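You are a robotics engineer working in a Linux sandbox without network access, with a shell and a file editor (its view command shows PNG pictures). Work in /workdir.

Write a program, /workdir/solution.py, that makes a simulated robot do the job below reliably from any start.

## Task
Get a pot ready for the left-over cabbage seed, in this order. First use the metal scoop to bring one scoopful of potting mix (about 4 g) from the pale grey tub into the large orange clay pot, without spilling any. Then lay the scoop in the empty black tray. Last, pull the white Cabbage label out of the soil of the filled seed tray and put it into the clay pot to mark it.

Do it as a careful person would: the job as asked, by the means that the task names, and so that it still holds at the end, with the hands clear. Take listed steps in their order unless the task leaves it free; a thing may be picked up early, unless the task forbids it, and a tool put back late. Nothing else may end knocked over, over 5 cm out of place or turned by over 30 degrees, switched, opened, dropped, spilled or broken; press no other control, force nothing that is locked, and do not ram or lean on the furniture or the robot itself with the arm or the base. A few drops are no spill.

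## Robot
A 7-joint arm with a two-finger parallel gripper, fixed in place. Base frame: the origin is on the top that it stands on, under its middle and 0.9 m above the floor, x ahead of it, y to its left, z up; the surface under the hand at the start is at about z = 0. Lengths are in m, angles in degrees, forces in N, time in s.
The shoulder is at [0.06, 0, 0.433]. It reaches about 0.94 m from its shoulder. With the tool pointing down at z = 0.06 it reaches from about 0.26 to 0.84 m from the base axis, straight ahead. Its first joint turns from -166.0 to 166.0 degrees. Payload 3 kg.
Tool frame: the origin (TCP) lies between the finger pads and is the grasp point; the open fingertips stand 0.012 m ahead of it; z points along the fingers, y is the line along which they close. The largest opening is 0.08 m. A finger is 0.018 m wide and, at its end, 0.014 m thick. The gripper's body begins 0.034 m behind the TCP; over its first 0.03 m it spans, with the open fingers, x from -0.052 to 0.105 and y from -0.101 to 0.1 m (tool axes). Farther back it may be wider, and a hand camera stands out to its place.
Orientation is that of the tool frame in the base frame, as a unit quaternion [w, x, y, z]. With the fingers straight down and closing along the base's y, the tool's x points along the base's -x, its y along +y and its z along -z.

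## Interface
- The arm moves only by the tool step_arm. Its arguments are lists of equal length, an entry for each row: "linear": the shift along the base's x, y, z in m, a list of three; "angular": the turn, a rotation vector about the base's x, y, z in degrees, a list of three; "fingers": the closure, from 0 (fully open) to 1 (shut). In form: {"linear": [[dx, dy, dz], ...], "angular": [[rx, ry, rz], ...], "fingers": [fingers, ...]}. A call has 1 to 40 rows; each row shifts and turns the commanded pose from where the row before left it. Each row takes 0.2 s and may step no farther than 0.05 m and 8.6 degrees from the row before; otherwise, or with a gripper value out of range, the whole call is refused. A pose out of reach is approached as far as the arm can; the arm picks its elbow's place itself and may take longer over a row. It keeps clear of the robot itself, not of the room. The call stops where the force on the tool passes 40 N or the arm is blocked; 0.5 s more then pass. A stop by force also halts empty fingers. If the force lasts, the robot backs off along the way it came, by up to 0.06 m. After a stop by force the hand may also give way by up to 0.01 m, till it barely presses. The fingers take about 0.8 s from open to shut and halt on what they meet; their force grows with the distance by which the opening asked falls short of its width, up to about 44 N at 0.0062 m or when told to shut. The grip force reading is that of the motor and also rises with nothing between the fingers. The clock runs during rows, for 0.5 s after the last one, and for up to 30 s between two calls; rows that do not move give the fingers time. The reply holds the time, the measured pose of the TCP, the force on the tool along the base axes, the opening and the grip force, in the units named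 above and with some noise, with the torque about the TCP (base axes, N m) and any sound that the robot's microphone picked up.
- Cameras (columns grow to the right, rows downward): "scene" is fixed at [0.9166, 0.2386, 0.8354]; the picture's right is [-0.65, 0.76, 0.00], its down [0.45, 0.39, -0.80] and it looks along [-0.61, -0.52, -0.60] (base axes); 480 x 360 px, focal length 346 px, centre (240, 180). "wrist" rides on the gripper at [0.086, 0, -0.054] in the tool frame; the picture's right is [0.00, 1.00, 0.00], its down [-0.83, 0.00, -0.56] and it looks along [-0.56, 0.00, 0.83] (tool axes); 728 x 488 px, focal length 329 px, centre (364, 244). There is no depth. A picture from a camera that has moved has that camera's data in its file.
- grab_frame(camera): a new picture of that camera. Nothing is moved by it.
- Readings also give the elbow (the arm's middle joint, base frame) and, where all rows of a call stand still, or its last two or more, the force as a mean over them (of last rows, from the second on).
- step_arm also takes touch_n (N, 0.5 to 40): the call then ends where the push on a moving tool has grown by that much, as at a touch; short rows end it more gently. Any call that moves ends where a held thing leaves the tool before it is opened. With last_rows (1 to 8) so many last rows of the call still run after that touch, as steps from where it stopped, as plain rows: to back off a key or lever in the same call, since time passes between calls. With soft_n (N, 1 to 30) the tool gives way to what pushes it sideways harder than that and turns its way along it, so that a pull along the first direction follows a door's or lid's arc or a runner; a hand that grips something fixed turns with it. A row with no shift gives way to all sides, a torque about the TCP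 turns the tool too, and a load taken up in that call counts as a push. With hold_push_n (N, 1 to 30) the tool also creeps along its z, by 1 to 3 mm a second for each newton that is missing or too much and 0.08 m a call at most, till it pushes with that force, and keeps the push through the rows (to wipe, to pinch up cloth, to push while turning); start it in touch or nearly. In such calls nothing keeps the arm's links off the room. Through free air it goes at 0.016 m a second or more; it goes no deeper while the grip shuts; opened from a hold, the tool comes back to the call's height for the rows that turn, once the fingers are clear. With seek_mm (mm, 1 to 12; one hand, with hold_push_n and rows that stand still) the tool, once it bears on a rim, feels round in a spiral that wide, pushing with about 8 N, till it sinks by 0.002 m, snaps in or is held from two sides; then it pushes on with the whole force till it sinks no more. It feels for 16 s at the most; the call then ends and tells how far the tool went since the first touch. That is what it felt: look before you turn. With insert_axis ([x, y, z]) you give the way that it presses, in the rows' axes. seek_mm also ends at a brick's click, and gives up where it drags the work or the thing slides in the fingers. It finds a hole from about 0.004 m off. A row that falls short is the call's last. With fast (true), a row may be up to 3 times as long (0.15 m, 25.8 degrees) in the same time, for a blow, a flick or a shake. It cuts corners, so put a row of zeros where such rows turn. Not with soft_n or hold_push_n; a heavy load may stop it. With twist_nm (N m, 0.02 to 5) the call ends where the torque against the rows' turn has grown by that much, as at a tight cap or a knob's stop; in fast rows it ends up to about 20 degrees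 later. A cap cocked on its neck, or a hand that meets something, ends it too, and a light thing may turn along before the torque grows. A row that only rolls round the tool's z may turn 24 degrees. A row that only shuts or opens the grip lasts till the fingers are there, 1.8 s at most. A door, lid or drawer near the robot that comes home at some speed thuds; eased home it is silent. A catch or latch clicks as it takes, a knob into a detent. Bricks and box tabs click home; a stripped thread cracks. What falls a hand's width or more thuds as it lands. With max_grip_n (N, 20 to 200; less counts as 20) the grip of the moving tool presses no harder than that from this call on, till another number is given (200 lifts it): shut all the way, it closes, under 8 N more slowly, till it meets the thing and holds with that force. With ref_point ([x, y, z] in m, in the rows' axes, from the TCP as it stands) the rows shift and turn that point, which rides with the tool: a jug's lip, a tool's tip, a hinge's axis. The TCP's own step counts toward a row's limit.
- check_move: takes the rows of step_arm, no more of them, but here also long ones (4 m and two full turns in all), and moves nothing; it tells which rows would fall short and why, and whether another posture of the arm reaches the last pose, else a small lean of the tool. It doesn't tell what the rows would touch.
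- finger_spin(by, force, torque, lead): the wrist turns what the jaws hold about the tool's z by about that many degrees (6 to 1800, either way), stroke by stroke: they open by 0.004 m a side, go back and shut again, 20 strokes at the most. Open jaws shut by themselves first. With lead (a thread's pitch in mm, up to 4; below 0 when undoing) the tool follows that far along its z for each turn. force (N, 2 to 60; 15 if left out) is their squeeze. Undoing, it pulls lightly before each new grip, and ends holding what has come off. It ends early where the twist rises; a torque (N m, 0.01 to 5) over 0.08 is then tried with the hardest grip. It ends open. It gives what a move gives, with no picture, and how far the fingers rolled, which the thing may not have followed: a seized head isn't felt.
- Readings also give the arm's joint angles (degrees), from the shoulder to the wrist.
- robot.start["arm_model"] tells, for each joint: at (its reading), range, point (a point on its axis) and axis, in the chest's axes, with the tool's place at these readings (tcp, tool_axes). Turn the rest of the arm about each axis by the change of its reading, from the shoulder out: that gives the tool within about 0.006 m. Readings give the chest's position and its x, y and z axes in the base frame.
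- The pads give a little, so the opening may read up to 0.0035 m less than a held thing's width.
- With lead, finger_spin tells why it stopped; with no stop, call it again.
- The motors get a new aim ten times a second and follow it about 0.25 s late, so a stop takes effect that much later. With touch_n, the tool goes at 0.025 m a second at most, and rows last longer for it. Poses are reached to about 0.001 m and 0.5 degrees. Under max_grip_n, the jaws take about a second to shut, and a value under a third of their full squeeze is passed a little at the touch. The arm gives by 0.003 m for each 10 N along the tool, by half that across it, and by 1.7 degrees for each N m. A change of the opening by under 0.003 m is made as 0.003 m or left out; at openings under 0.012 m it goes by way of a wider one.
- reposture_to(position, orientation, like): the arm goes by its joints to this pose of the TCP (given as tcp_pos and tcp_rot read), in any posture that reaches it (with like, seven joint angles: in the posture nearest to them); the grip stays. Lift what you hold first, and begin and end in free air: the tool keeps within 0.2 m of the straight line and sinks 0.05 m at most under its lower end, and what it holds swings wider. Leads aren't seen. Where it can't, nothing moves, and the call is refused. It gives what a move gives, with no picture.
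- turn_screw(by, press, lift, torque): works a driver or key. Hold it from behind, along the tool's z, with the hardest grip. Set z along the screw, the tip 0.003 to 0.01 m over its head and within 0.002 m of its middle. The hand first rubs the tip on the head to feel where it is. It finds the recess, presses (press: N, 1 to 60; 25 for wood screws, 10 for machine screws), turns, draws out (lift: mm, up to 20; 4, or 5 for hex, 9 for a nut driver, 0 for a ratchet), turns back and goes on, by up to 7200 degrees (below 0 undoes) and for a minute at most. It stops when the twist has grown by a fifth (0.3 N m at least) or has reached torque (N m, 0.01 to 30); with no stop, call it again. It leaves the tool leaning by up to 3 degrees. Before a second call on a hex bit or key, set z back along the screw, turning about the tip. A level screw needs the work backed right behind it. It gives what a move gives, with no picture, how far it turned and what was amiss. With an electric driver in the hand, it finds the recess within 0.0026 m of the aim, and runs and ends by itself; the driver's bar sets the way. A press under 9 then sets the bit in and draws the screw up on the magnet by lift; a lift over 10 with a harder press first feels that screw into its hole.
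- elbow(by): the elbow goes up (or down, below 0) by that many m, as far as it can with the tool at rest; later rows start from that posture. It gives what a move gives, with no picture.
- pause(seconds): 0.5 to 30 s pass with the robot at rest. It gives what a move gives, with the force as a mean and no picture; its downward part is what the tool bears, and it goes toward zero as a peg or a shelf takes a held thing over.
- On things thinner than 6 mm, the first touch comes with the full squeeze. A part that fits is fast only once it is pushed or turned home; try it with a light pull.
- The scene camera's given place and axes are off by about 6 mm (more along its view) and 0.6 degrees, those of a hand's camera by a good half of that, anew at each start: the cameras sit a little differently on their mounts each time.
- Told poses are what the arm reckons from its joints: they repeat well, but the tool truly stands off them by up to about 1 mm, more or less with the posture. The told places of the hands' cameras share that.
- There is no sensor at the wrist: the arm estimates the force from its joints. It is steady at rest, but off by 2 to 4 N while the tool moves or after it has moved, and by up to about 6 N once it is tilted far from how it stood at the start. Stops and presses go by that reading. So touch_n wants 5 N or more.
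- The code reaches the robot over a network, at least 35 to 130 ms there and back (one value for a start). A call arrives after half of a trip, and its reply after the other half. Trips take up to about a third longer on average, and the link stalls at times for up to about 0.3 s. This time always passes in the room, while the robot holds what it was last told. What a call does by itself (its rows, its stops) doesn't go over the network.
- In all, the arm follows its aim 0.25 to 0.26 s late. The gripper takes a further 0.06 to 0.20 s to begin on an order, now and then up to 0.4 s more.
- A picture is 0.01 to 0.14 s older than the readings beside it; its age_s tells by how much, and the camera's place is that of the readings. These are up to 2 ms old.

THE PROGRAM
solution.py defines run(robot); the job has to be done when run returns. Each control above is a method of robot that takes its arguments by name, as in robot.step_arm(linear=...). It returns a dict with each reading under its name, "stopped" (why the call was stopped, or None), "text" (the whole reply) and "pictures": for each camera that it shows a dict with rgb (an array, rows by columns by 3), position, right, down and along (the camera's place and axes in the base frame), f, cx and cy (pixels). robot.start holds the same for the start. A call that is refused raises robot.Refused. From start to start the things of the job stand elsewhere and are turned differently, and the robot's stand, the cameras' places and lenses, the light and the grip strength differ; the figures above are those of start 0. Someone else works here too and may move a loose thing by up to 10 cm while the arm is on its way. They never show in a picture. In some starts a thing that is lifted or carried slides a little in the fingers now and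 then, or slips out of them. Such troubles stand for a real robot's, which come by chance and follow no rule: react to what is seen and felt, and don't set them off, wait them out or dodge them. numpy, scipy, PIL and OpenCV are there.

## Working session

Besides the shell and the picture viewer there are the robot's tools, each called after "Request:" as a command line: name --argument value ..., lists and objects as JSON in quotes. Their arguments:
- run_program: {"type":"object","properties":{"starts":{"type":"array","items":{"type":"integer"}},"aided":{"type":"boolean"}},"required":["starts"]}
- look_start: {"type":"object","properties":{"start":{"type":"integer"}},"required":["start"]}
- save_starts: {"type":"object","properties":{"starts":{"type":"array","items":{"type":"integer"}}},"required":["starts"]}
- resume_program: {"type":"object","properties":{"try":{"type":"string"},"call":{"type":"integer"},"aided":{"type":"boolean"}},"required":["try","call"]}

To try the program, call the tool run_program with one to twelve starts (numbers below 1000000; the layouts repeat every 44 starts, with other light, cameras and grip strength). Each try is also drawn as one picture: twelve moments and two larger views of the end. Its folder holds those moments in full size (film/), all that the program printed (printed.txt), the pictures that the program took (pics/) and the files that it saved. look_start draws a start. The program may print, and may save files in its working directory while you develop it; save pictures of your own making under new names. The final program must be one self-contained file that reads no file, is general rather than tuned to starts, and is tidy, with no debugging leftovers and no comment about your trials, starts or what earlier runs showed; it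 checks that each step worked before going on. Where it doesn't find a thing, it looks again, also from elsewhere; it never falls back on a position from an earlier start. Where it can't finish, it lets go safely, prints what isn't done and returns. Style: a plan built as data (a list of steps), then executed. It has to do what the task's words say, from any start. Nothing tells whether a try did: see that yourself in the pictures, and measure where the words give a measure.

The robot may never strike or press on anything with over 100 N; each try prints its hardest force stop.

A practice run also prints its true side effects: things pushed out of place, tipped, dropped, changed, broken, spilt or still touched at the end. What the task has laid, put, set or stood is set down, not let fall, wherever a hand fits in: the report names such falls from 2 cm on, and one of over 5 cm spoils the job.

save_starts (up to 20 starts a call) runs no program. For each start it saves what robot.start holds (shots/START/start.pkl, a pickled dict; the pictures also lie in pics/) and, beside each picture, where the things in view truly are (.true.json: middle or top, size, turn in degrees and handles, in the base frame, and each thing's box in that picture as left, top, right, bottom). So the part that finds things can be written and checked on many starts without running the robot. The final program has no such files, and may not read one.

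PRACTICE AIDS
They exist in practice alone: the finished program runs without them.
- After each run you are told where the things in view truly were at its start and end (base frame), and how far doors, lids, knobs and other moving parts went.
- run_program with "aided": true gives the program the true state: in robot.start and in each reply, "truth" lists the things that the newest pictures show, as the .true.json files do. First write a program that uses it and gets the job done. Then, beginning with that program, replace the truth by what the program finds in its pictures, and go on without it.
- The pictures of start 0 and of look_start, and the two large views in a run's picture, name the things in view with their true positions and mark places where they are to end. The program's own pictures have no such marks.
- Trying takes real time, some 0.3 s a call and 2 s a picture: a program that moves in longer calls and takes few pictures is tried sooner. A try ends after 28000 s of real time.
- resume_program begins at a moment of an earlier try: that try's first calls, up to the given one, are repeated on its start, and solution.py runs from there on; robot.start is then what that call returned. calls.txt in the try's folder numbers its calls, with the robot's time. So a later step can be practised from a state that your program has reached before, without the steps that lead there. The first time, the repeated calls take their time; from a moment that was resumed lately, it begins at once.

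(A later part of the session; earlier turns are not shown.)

View /workdir/pics/sheet_scene0.png

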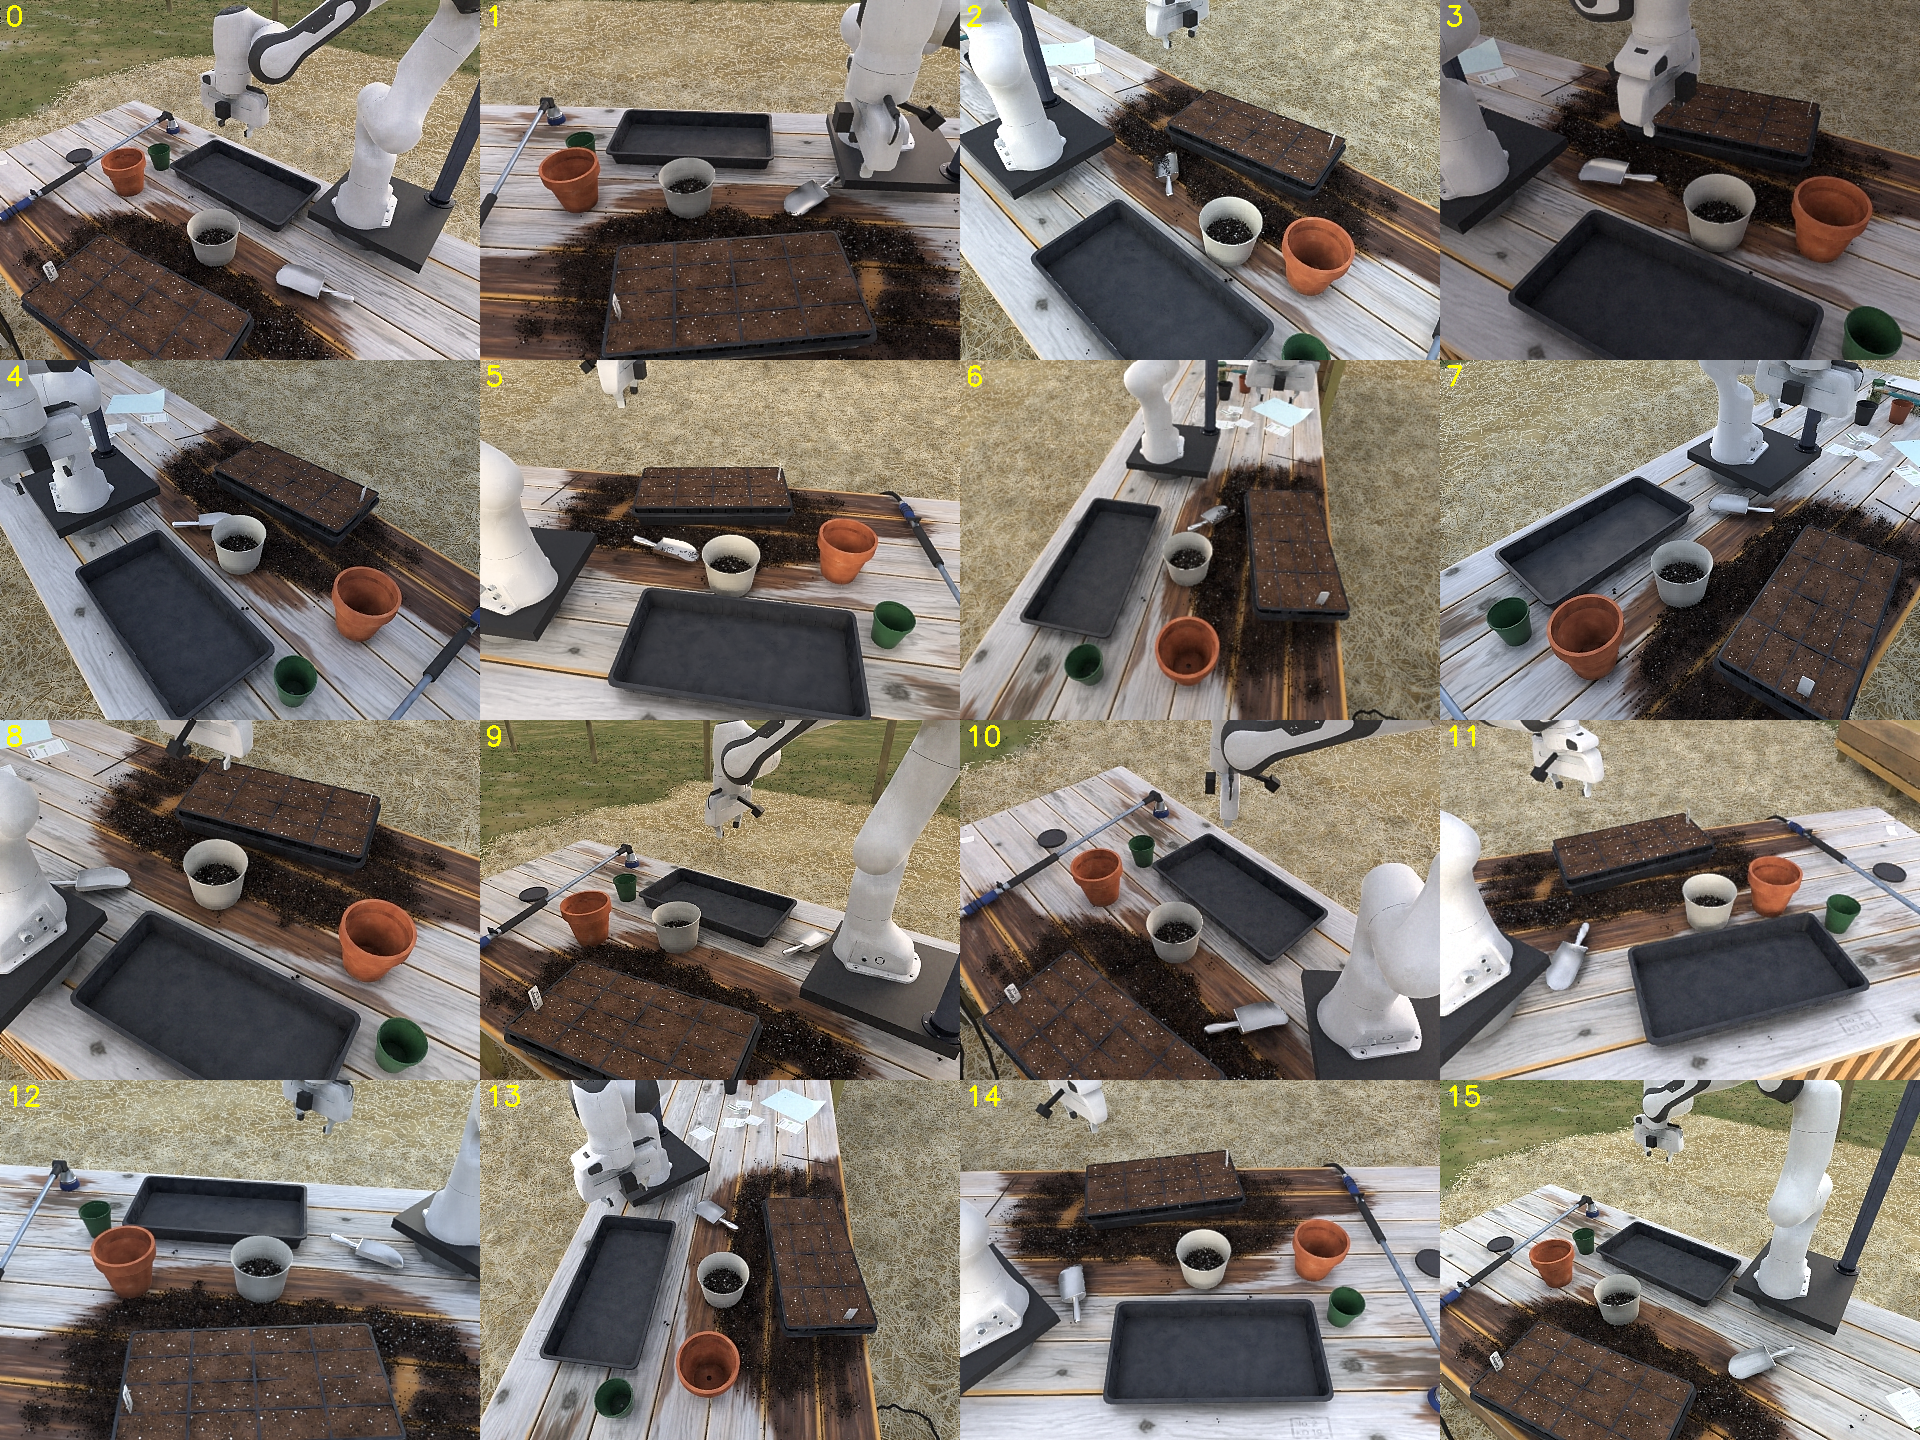

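View /workdir/pics/sheet_wrist0.png

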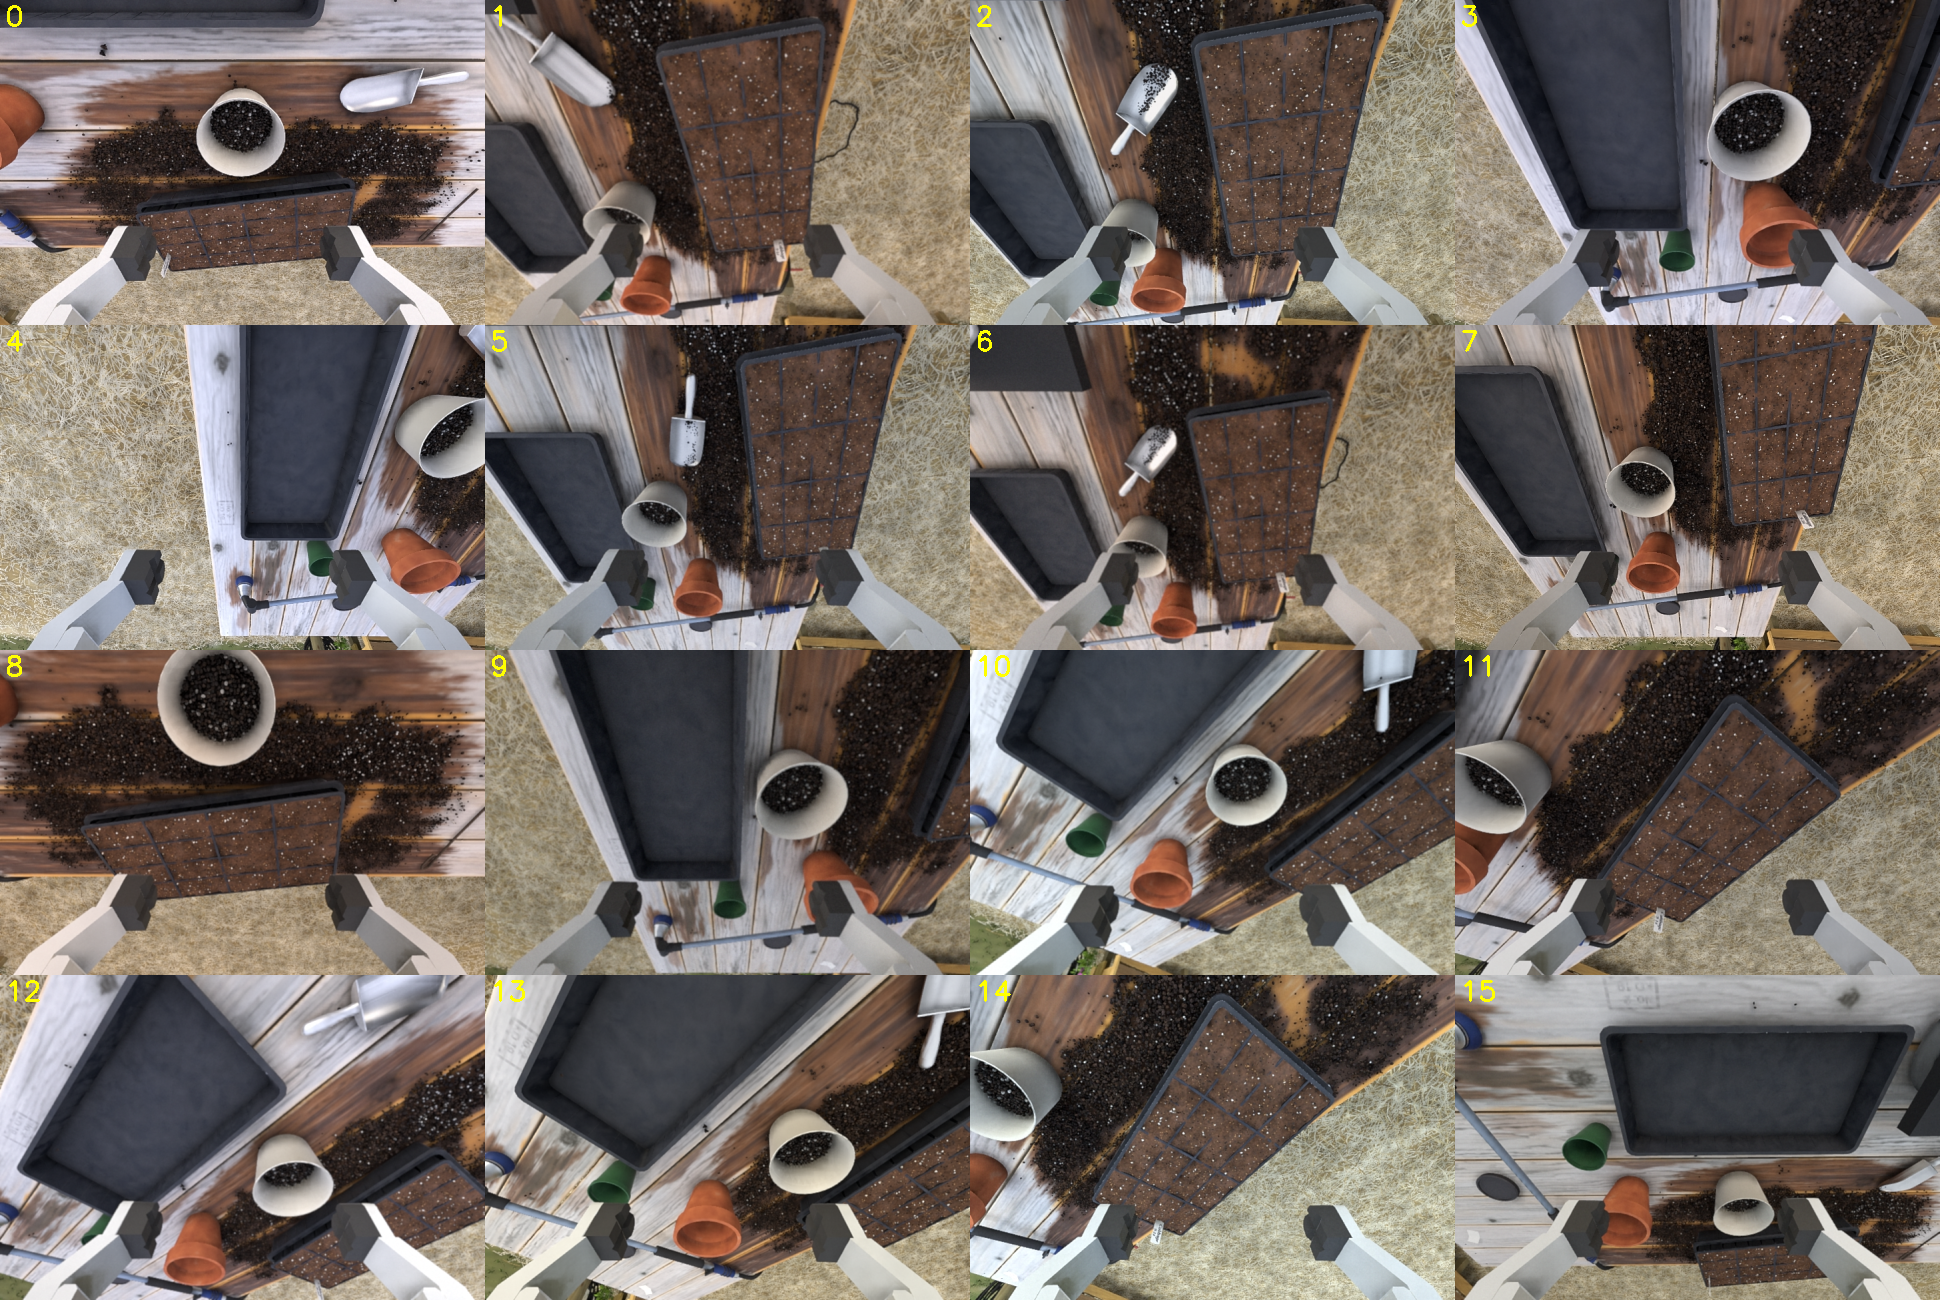

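```bash
cd /workdir; cat > z.py <<'E'
import pickle,cv2,numpy as np,json
ims=[]
for s in (21,24,8,9,14,7):
    d=pickle.load(open(f'shots/{s}/start.pkl','rb'))
    im=d['pictures']['scene']['rgb'][...,::-1]
    t=[t for t in json.load(open(f'shots/{s}/pics/000_scene.true.json'))['things'] if 'scoop' in t['name']][0]
    b=t['box'];cx,cy=(b[0]+b[2])//2,(b[1]+b[3])//2
    x0=int(np.clip(cx-100,0,280));y0=int(np.clip(cy-90,0,200))
    c=cv2.resize(im[y0:y0+160,x0:x0+200],None,fx=2.6,fy=2.6,interpolation=cv2.INTER_CUBIC);cv2.putText(c,str(s),(5,25),0,.9,(0,255,255),2);ims.append(c)
cv2.imwrite('pics/z.png',np.vstack([np.hstack(ims[:3]),np.hstack(ims[3:])]))
ims=[]
for s,(x0,y0) in ((10,(200,0)),(9,(180,20)),(11,(40,0)),(13,(70,20)),(1,(320,50)),(3,(140,10))):
    d=pickle.load(open(f'shots/{s}/start.pkl','rb'))
    im=d['pictures']['scene']['rgb'][...,::-1]
    c=cv2.resize(im[y0:y0+130,x0:x0+150],None,fx=3.2,fy=3.2,interpolation=cv2.INTER_CUBIC);cv2.putText(c,str(s),(5,25),0,.9,(0,255,255),2);ims.append(c)
cv2.imwrite('pics/z2.png',np.vstack([np.hstack(ims[:3]),np.hstack(ims[3:])]))
E
python3 z.py
```

```text
(no output)
```

View /workdir/pics/z.png

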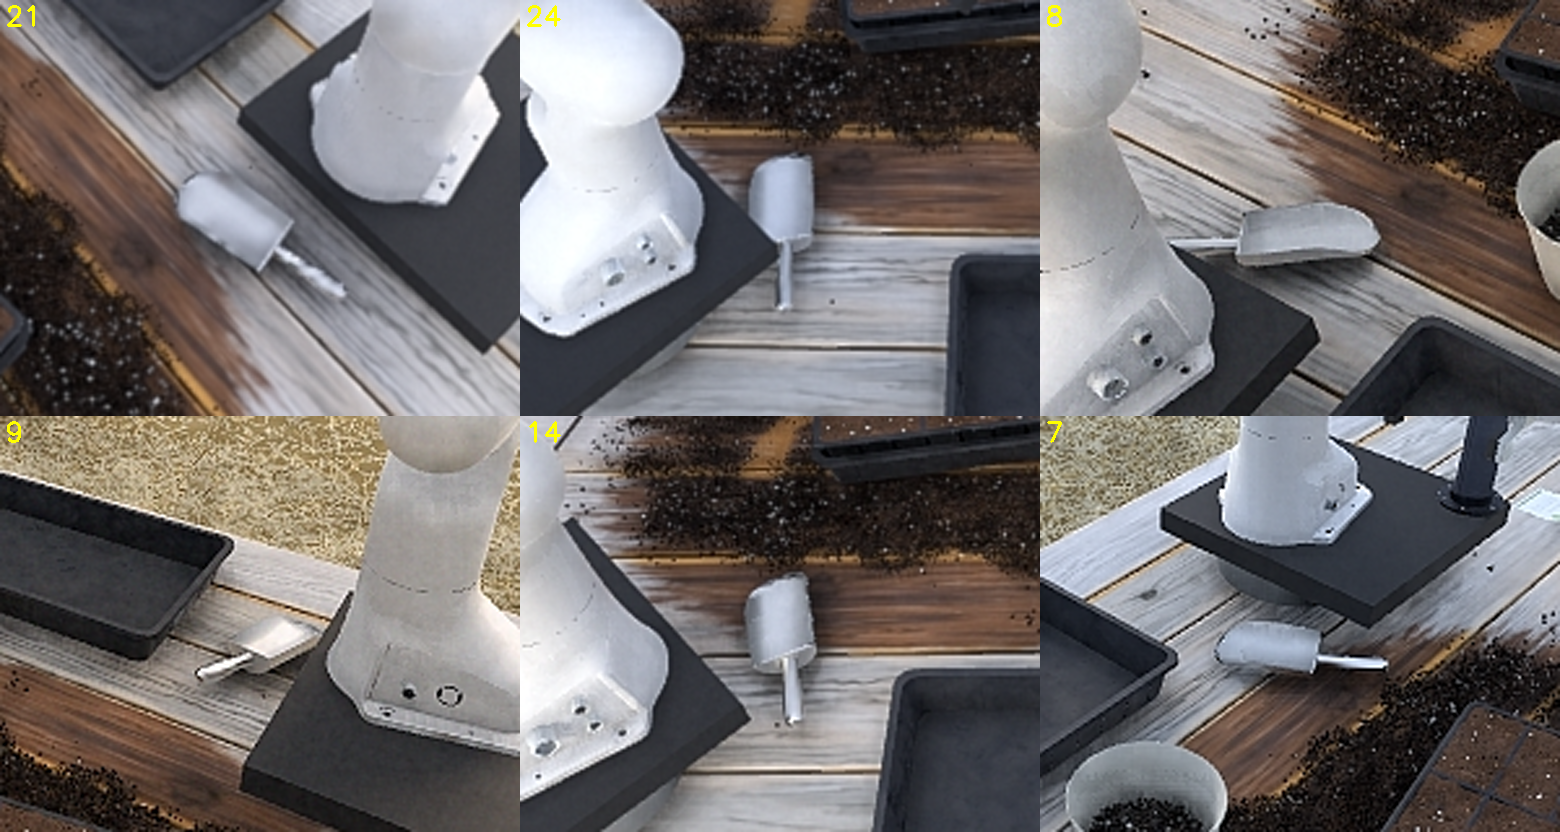

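View /workdir/pics/z2.png

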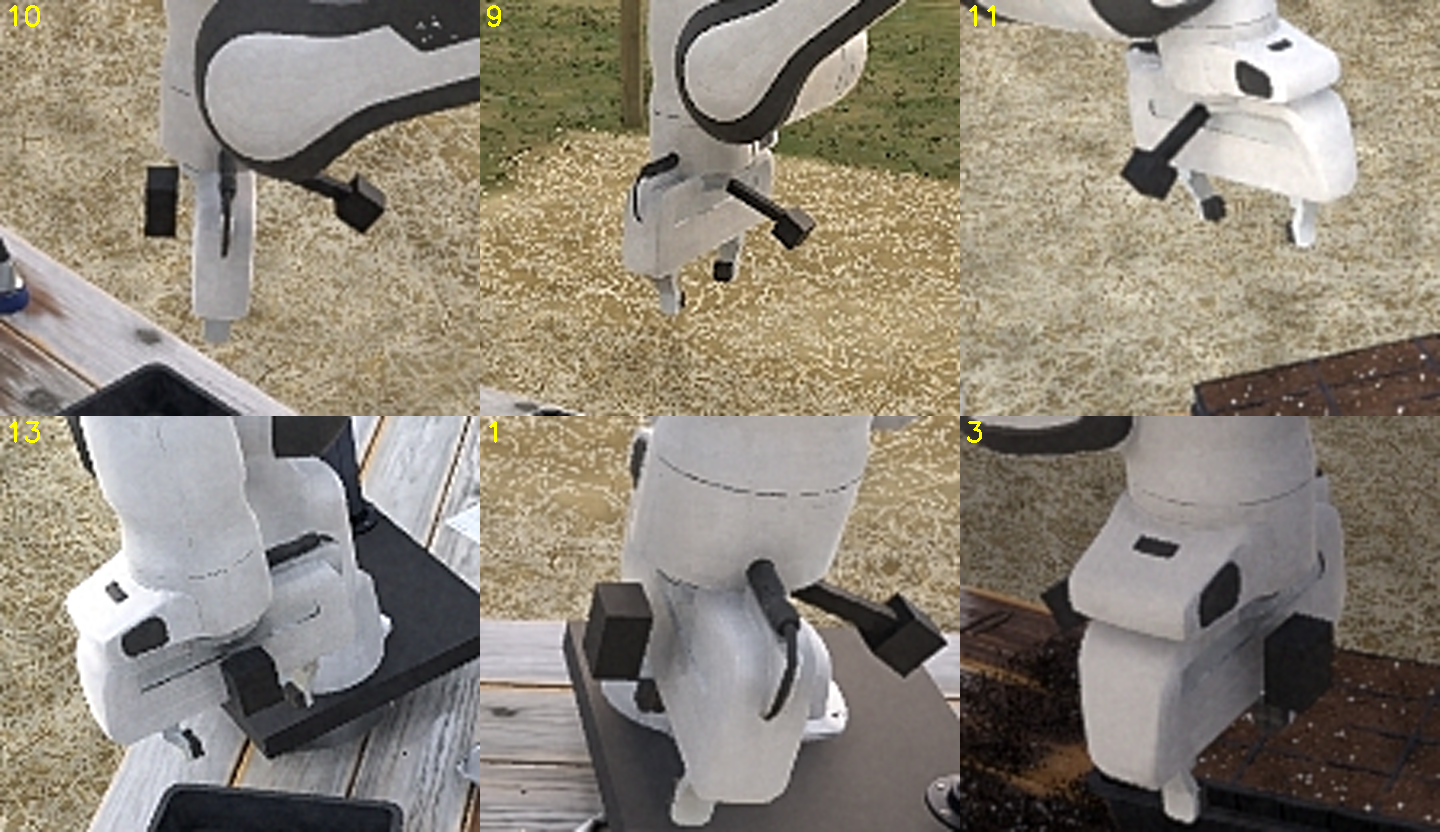

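```bash
mkdir -p /workdir/dev; cd /workdir; cat > dev/base.py <<'E'
import numpy as np, pickle, time
from scipy.spatial.transform import Rotation as Rot
def qR(q): return Rot.from_quat([q[1],q[2],q[3],q[0]]).as_matrix()
def Rq(R):
    q=Rot.from_matrix(R).as_quat(); return [float(q[3]),float(q[0]),float(q[1]),float(q[2])]
def rot(axis,deg): 
    a=np.array(axis,float); return Rot.from_rotvec(a/np.linalg.norm(a)*np.radians(deg)).as_matrix()
DOWN=np.diag([-1.,1,-1])
CAMP=np.array([.086,0,-.054])
class Arm:
    def __init__(s,robot): s.r=robot; s.last=robot.start; s.f=0.; s.log=[]
    def pose(s): return np.array(s.last['tcp_pos'],float),qR(s.last['tcp_rot'])
    def rows(s,p,R,step=.04,turn=7.,start=None):
        p0,R0=start or s.pose(); d=np.array(p)-p0; w=np.degrees(Rot.from_matrix(R@R0.T).as_rotvec())
        n=int(max(1,np.ceil(np.linalg.norm(d)/step),np.ceil(np.linalg.norm(w)/turn)))
        return [(d/n).tolist()]*n,[(w/n).tolist()]*n
    def go(s,p,R,step=.04,turn=7.,**k):
        L,A=s.rows(p,R,step,turn)
        for i in range(0,len(L),40):
            s.last=s.r.step_arm(linear=L[i:i+40],angular=A[i:i+40],fingers=[s.f]*len(L[i:i+40]),**k)
            if s.last['stopped']: print('STOP',s.last['stopped']); break
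        q,Q=s.pose(); print('go',np.round(p,3),'err %.4f %.1f'%(np.linalg.norm(q-p),np.degrees(Rot.from_matrix(R@Q.T).magnitude())),s.last['joint angles'],s.last['ft_force'],'t',s.last['time_s'])
    def grip(s,f,**k):
        s.f=f; s.last=s.r.step_arm(linear=[[0,0,0]],angular=[[0,0,0]],fingers=[f],**k); print('grip',s.last['gripper_width'],s.last['finger_force'])
    def shot(s,cam='wrist',tag=''):
        r=s.r.grab_frame(camera=cam); s.log.append((tag,cam,r)); return r
    def save(s): pickle.dump(s.log,open('log.pkl','wb'))
E
cat dev/base.py > solution.py; cat >> solution.py <<'E'
def run(robot):
    a=Arm(robot); print(robot.start['truth']); print(robot.start.keys())
    T={t['name']:t for t in robot.start['truth']} if isinstance(robot.start['truth'],list) else None
    def look(target,dist,yaw,tilt,tag):
        R=rot([0,0,1],yaw)@rot([0,1,0],tilt)@DOWN
        al=R@np.array([-.56,0,.828]); a.go(np.array(target)-al*dist-R@CAMP,R); r=a.shot(tag=tag); return r
    sc=np.array([.328,.006,.02])
    a.go([.4,-.1,.3],DOWN)
    print(a.last.keys()); print(a.last['text'])
    r=look(sc,.26,0,25,'s1'); print(r.keys()); print(r['text']); print(r.get('truth'))
    look(sc,.22,12,-5,'s2')
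    look(sc,.2,-78,20,'s3')
    look(sc,.2,-78,-5,'s4')
    a.go([.4,-.1,.3],rot([0,0,1],-60)@DOWN)
    look([.397,-.303,.05],.26,-60,30,'t1')
    look([.397,-.303,.05],.26,-60,0,'t2')
    a.go([.38,-.55,.33],rot([0,0,1],-68)@DOWN)
    look([.376,-.776,.1],.3,-68,0,'p1')
    a.go([.55,-.4,.3],rot([0,0,1],-35)@DOWN)
    look([.785,-.512,.11],.25,-35,-10,'l1')
    look([.785,-.512,.11],.16,-35,-25,'l2')
    for p,R in (([.785,-.512,.13],rot([0,0,1],-35)@rot([0,1,0],-48)@DOWN),([.785,-.512,.13],DOWN),([.2,.04,.025],DOWN)):
        L,A=a.rows(p,R); r=robot.check_move(linear=L,angular=A,fingers=[0]*len(L)); print(r)
    a.shot('scene'); a.save()
E
```

```text
(no output)
```

Request:
run_program --starts '[0]' --aided true

```text
start 0: the program ran to its end; ended at 28 s after 26 calls; force stops 0; side effects: none; picture: runs/004_start0/film.png
truly, at the start (base frame, m): potting scoop middle [0.328, 0.006, 0.021], turned 102.0 degrees; potting mix tub middle [0.397, -0.303, 0.056], turned -98.0 degrees; clay plant pot middle [0.376, -0.776, 0.07], turned 163.0 degrees; spare flat middle [0.09, -0.45, 0.029], turned -90.0 degrees; cabbage label middle [0.785, -0.512, 0.09], turned -81.0 degrees
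truly, at the end (base frame, m): potting scoop middle [0.328, 0.006, 0.021], turned 102.0 degrees; potting mix tub middle [0.397, -0.303, 0.056], turned -98.0 degrees; clay plant pot middle [0.376, -0.776, 0.07], turned 163.0 degrees; spare flat middle [0.09, -0.45, 0.029], turned -90.0 degrees; cabbage label middle [0.785, -0.512, 0.09], turned -81.0 degrees; cabbage cell insert middle [0.702, -0.285, 0.043], turned -81.0 degrees; cabbage seed tray middle [0.702, -0.285, 0.029], turned -81.0 degrees
 'potting scoop', 'centre': [0.328, 0.006, 0.021], 'size': [0.219, 0.075, 0.041], 'yaw': 102.0, 'tilt': 0, 'foot_top_z': [0.0, 0.041], 'handles': [[0.313, 0.07, 0.025]]}, {'name': 'potting mix tub', 'centre': [0.397, -0.303, 0.056], 'size': [0.156, 0.152, 0.112], 'yaw': -98.0, 'tilt': 0, 'foot_top_z': [0.0, 0.112]}, {'name': 'clay plant pot', 'centre': [0.376, -0.776, 0.07], 'size': [0.155, 0.151, 0.14], 'yaw': 163.0, 'tilt': 0, 'foot_top_z': [0.0, 0.14]}, {'name': 'spare flat', 'centre': [0.09, -0.45, 0.029], 'size': [0.54, 0.275, 0.057], 'yaw': -90.0, 'tilt': 0, 'foot_top_z': [0.0, 0.057]}, {'name': 'cabbage label', 'centre': [0.785, -0.512, 0.09], 'size': [0.1, 0.024, 0.002], 'yaw': -81.0, 'tilt': 89, 'foot_top_z': [0.04, 0.14]}, {'name': 'cabbage cell insert', 'centre': [0.702, -0.285, 0.043], 'size': [0.524, 0.261, 0.078], 'yaw': -81.0, 'tilt': 0, 'foot_top_z': [0.004, 0.082]}, {'name': 'cabbage seed tray', 'centre': [0.702, -0.285, 0.029], 'size': [0.54, 0.275, 0.057], 'yaw': -81.0, 'tilt': 0, 'foot_top_z': [0.0, 0.057]}], 'pictures': {}}
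{'stopped': None, 'text': "would fall short: row 18, 19, 20 (row 18: the arm would meet the robot's body; short by 0.005 m and 0.0 degrees; no clear posture reaches the last pose from here)", 'would fall short': "row 18, 19, 20 (row 18: the arm would meet the robot's body; short by 0.005 m and 0.0 degrees; no clear posture reaches the last pose from here)", 'truth': [{'name': 'potting scoop', 'centre': [0.328, 0.006, 0.021], 'size': [0.219, 0.075, 0.041], 'yaw': 102.0, 'tilt': 0, 'foot_top_z': [0.0, 0.041], 'handles': [[0.313, 0.07, 0.025]]}, {'name': 'potting mix tub', 'centre': [0.397, -0.303, 0.056], 'size': [0.156, 0.152, 0.112], 'yaw': -98.0, 'tilt': 0, 'foot_top_z': [0.0, 0.112]}, {'name': 'clay plant pot', 'centre': [0.376, -0.776, 0.07], 'size': [0.155, 0.151, 0.14], 'yaw': 163.0, 'tilt': 0, 'foot_top_z': [0.0, 0.14]}, {'name': 'spare flat', 'centre': [0.09, -0.45, 0.029], 'size': [0.54, 0.275, 0.057], 'yaw': -90.0, 'tilt': 0, 'foot_top_z': [0.0, 0.057]}, {'name': 'cabbage label', 'centre': [0.785, -0.512, 0.09], 'size': [0.1, 0.024, 0.002], 'yaw': -81.0, 'tilt': 89, 'foot_top_z': [0.04, 0.14]}, {'name': 'cabbage cell insert', 'centre': [0.702, -0.285, 0.043], 'size': [0.524, 0.261, 0.078], 'yaw': -81.0, 'tilt': 0, 'foot_top_z': [0.004, 0.082]}, {'name': 'cabbage seed tray', 'centre': [0.702, -0.285, 0.029], 'size': [0.54, 0.275, 0.057], 'yaw': -81.0, 'tilt': 0, 'foot_top_z': [0.0, 0.057]}], 'pictures': {}}
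```

```bash
cd /workdir; ls -R runs/004_start0; cat runs/004_start0/calls.txt | cut -c1-200 | head -8; sed -e "s/'truth': .*//" -e "s/^\[{'name.*//" runs/004_start0/printed.txt | cut -c1-420
cat > dev/mont.py <<'E'
import sys,cv2,numpy as np
out,cols,sc=sys.argv[1],int(sys.argv[2]),float(sys.argv[3])
ims=[]
for f in sys.argv[4:]:
    im=cv2.imread(f); im=cv2.resize(im,None,fx=sc,fy=sc,interpolation=cv2.INTER_AREA if sc<1 else cv2.INTER_CUBIC)
    p=f.split('/'); cv2.putText(im,(p[1][-10:] if len(p)>2 else '')+' '+p[-1][:-4],(4,14),0,.45,(0,255,255),1); ims.append(im)
h=max(i.shape[0] for i in ims);w=max(i.shape[1] for i in ims)
ims=[np.pad(i,((0,h-i.shape[0]),(0,w-i.shape[1]),(0,0))) for i in ims]
while len(ims)%cols: ims.append(ims[0]*0)
cv2.imwrite(out,np.vstack([np.hstack(ims[i:i+cols]) for i in range(0,len(ims),cols)]))
E
```

```text
runs/004_start0:
calls.txt
film
film.png
log.pkl
pics
printed.txt
solution.py

runs/004_start0/film:
00_0s.png
01_6s.png
02_6s.png
03_13s.png
04_13s.png
05_18s.png
06_18s.png
07_25s.png
08_25s.png
09_28s.png
10_28s.png
11_28s.png

runs/004_start0/pics:
000_scene.json
000_scene.png
000_wrist.json
000_wrist.png
003_wrist.json
003_wrist.png
006_wrist.json
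006_wrist.png
008_wrist.json
008_wrist.png
010_wrist.json
010_wrist.png
014_wrist.json
014_wrist.png
017_wrist.json
017_wrist.png
020_wrist.json
020_wrist.png
024_wrist.json
024_wrist.png
026_wrist.json
026_wrist.png
030_scene.json
030_scene.png
1 1.9 s step_arm
2 3.5 s step_arm
3 3.5 s grab_frame
4 6.3 s step_arm
5 6.3 s grab_frame
6 9.7 s step_arm
7 9.8 s grab_frame
8 11.1 s step_arm

dict_keys(['stopped', 'text', 'time_s', 'tcp_pos', 'tcp_rot', 'ft_force', 'moment', 'gripper_width', 'finger_force', 'joint angles', 'elbow', 'chest position', 'chest axes', 'truth', 'pictures', 'arm_model'])
go [ 0.4 -0.1  0.3] err 0.0009 0.3 [-35.3, -22.2, 21.3, 162.5, 12.3, 39.1, -24.9] [-0.1, -0.5, 0.3] t 1.9
dict_keys(['stopped', 'text', 'time_s', 'tcp_pos', 'tcp_rot', 'ft_force', 'moment', 'gripper_width', 'finger_force', 'joint angles', 'elbow', "joints allow a turn about the tool's z of", 'chest position', 'chest axes', 'truth', 'pictures'])
time_s: 1.9
tcp_pos: [0.3998, -0.0991, 0.2998]
tcp_rot: [-0.001, 0.001, 1.0, -0.002]
ft_force: [-0.1, -0.5, 0.3]
moment: [0.16, -0.21, -0.04]
gripper_width: 0.08
finger_force: 0.1
joint angles: [-35.3, -22.2, 21.3, 162.5, 12.3, 39.1, -24.9]
elbow: [0.0379, 0.0519, 0.755]
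joints allow a turn about the tool's z of: [180.0, -240.0]
chest position: [0.0001, 0.0002, 0.4329]
chest axes: [[1.0, 0.0, 0.0], [0.0, 1.0, 0.0], [0.0, 0.0, 1.0]]
go [0.342 0.006 0.191] err 0.0007 0.1 [-33.0, -0.2, 34.1, 160.2, 0.7, 45.0, 0.5] [1.4, 0.6, -1.8] t 3.5
dict_keys(['stopped', 'text', 'taken', 'truth', 'pictures'])
taken

go [ 0.281 -0.004  0.144] err 0.0012 0.4 [-83.8, -22.1, 113.3, 173.1, 110.8, 20.0, -91.4] [1.5, -0.7, 0.7] t 6.3
go [ 0.331 -0.007  0.134] err 0.0008 0.4 [-108.8, -25.9, 114.2, 163.6, 82.6, 43.7, 5.2] [0.4, 0.5, 0.4] t 9.7
go [0.321 0.041 0.129] err 0.0001 0.1 [-86.0, -29.5, 125.6, 165.7, 93.3, 19.3, 27.0] [1.7, -0.3, -0.6] t 11.1
go [ 0.4 -0.1  0.3] err 0.0007 0.4 [-70.9, -36.6, 60.2, 159.6, 42.7, 49.8, 12.4] [0.2, -0.2, -0.3] t 13.3
go [ 0.412 -0.328  0.219] err 0.0015 0.2 [-91.6, 33.5, 48.5, 118.1, -16.6, 69.5, 28.1] [1.9, 0.9, 0.6] t 16.0
go [ 0.367 -0.251  0.211] err 0.0012 0.4 [-105.0, 4.9, 63.1, 156.4, -11.2, 21.8, 28.4] [0.6, 0.1, -0.1] t 18.3
go [ 0.38 -0.55  0.33] err 0.0013 0.4 [-101.0, 29.1, 46.6, 104.5, -25.2, 57.0, 24.1] [0.9, 0.3, -2.0] t 21.1
go [ 0.345 -0.7    0.294] err 0.0009 0.1 [-91.0, 52.5, 36.9, 68.0, -30.7, 69.0, 13.6] [2.1, 0.1, -0.7] t 22.5
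go [ 0.55 -0.4   0.3 ] err 0.0012 0.3 [-85.8, 35.1, 53.0, 105.6, -33.4, 56.7, 16.7] [0.7, -0.1, -1.3] t 25.1
go [ 0.72  -0.466  0.251] err 0.0010 0.3 [-58.4, 62.9, 40.9, 60.8, -41.5, 58.6, 15.5] [0.9, 0.1, 0.6] t 26.7
go [ 0.755 -0.491  0.18 ] err 0.0012 0.3 [-54.5, 73.2, 34.8, 55.3, -47.5, 37.3, 18.7] [3.1, 0.0, -1.6] t 28.1
{'stopped': None, 'text': 'every row is in reach', 'every row is in reach': '', 
{'stopped': None, 'text': 'would fall short: row 3, 4, 5, 6, 7 (row 3: the arm is stretched; short by 0.009 m and 6.0 degrees; no clear posture reaches the last pose from here)', 'would fall short': 'row 3, 4, 5, 6, 7 (row 3: the arm is stretched; short by 0.009 m and 6.0 degrees; no clear posture reaches the last pose from here)', 
{'stopped': None, 'text': "would fall short: row 18, 19, 20 (row 18: the arm would meet the robot's body; short by 0.005 m and 0.0 degrees; no clear posture reaches the last pose from here)", 'would fall short': "row 18, 19, 20 (row 18: the arm would meet the robot's body; short by 0.005 m and 0.0 degrees; no clear posture reaches the last pose from here)", 
```

```bash
cd /workdir; P=runs/004_start0/pics; python3 dev/mont.py pics/m.png 2 1 $P/003_wrist.png $P/006_wrist.png $P/008_wrist.png $P/010_wrist.png; python3 dev/mont.py pics/m2.png 2 1 $P/014_wrist.png $P/020_wrist.png $P/024_wrist.png $P/026_wrist.png
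```

```text
(no output)
```

View /workdir/pics/m.png

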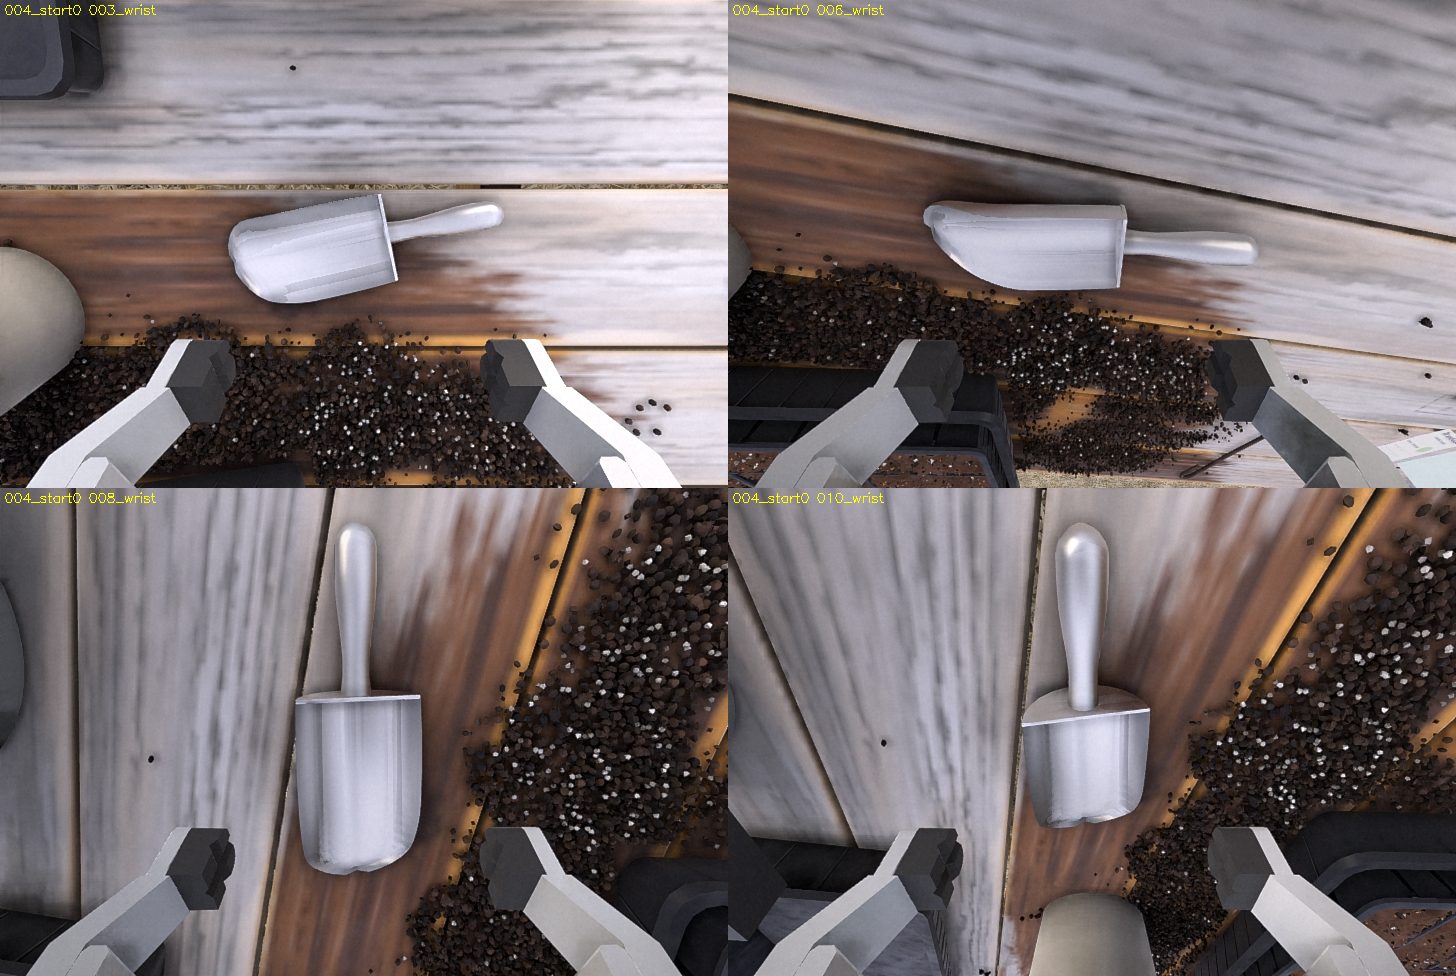

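View /workdir/pics/m2.png

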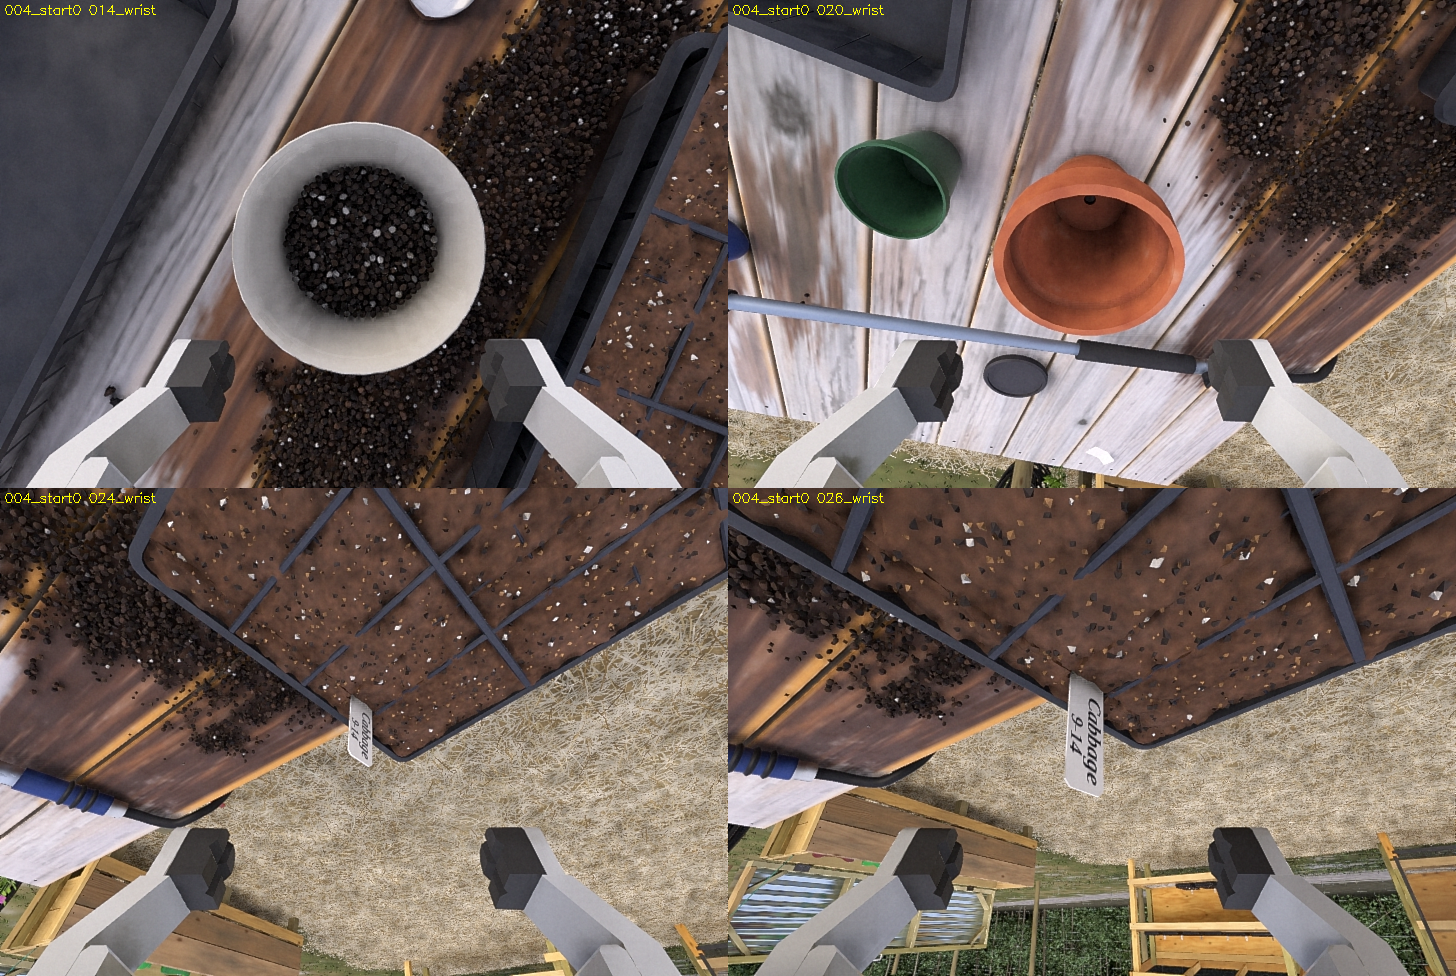

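```bash
cd /workdir; cat > dev/cam.py <<'E'
import json,cv2,numpy as np
def load(f):
    c={k:np.array(v) if isinstance(v,list) else v for k,v in json.load(open(f[:-4]+'.json')).items()}; c['rgb']=cv2.imread(f)[...,::-1].copy(); return c
def proj(c,P):
    d=np.asarray(P,float)-c['position']; z=d@c['along']; return np.stack([c['cx']+c['f']*(d@c['right'])/z,c['cy']+c['f']*(d@c['down'])/z],-1)
def ray(c,u,v): return c['along']+c['right']*(u-c['cx'])/c['f']+c['down']*(v-c['cy'])/c['f']
def hit(c,u,v,z): r=ray(c,u,v); return c['position']+r*(z-c['position'][2])/r[2]
def tri(obs):
    A=np.zeros((3,3));b=np.zeros(3)
    for c,u,v in obs:
        r=ray(c,u,v);r/=np.linalg.norm(r);M=np.eye(3)-np.outer(r,r);A+=M;b+=M@c['position']
    p=np.linalg.solve(A,b); return p,[np.round(proj(c,p)-[u,v],1) for c,u,v in obs]
def crop(c,x0,y0,w,h,s,grid=20):
    im=cv2.resize(c['rgb'][y0:y0+h,x0:x0+w,::-1],None,fx=s,fy=s,interpolation=cv2.INTER_CUBIC)
    if grid:
        for x in range((x0//grid+1)*grid,x0+w,grid): cv2.line(im,(int((x-x0+.5)*s),0),(int((x-x0+.5)*s),6),(0,255,255));cv2.putText(im,str(x),(int((x-x0)*s)-10,18),0,.35,(0,255,255))
        for y in range((y0//grid+1)*grid,y0+h,grid): cv2.line(im,(0,int((y-y0+.5)*s)),(6,int((y-y0+.5)*s)),(0,255,255));cv2.putText(im,str(y),(8,int((y-y0)*s)+5),0,.35,(0,255,255))
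    return im
E
python3 - <<'E'
import sys;sys.path.insert(0,'dev')
from cam import *
P='runs/004_start0/pics/'
c={k:load(P+'%03d_wrist.png'%k) for k in(3,6,8,10,14,17,20,24,26)}
sc=np.array([.328,.006,0]);ax=-np.array([np.cos(np.radians(102)),np.sin(np.radians(102)),0]);lf=np.cross([0,0,1],ax)
def S(o):
    p,e=tri(o);d=p-sc;return np.round([d@ax,d@lf,d[2]],4),e
print('cornerL',S([(c[3],397,280),(c[6],1119-728,288),(c[8],420,696-488),(c[10],1150-728,709-488)]))
print('cornerR',S([(c[3],381,195),(c[6],1125-728,206),(c[8],296,701-488),(c[10],1023-728,724-488)]))
print('hend',S([(c[3],503,213),(c[6],1258-728,251),(c[8],357,522-488)]))
print('neck',S([(c[3],392,231),(c[6],1125-728,243),(c[8],356,694-488),(c[10],1083-728,705-488)]))
for k,pt in((14,(361,243)),(20,(1090-728,258))): print(hit(c[k],*pt,.112))
print('label top',tri([(c[24],360,763-488),(c[26],1084-728,793-488)]))
print('label foot',tri([(c[24],361,704-488),(c[26],1086-728,678-488)]))
a=np.hstack([crop(c[3],210,170,310,150,2.5),crop(c[6],180,170,360,150,2.5)])
b=np.hstack([crop(c[8],270,20,180,380,2),crop(c[10],270,20,180,380,2),crop(c[17],200,60,380,380,2)])
W=max(a.shape[1],b.shape[1]);cv2.imwrite('pics/m.png',np.vstack([np.pad(x,((0,0),(0,W-x.shape[1]),(0,0))) for x in(a,b)]))
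E
```

```text
cornerL (array([-0.0197,  0.0327,  0.0262]), [array([ 1.2, -0.8]), array([ 1.6, -2. ]), array([1.5, 2.7]), array([1.1, 1.8])])
cornerR (array([-0.0184, -0.0371,  0.0335]), [array([-1.8, -3.4]), array([1.5, 3.6]), array([1.4, 2.7]), array([ 0.6, -3.4])])
hend (array([-0.1073, -0.0024,  0.0287]), [array([ 0.8, -0.6]), array([ 2. , -0.1]), array([1.6, 3.9])])
neck (array([-0.0217, -0.005 ,  0.0234]), [array([-0.9,  0.6]), array([ 1.8, -0.4]), array([-0.3,  0.9]), array([ 0.2, -0.1])])
[ 0.39327632 -0.29874427  0.112     ]
[ 0.37590494 -0.78268846  0.112     ]
label top (array([ 0.78621248, -0.51680852,  0.13883264]), [array([0., 0.]), array([-0.1, -0. ])])
label foot (array([ 0.78932742, -0.51869261,  0.06935542]), [array([-0.2, -0. ]), array([ 0.3, -0. ])])
```

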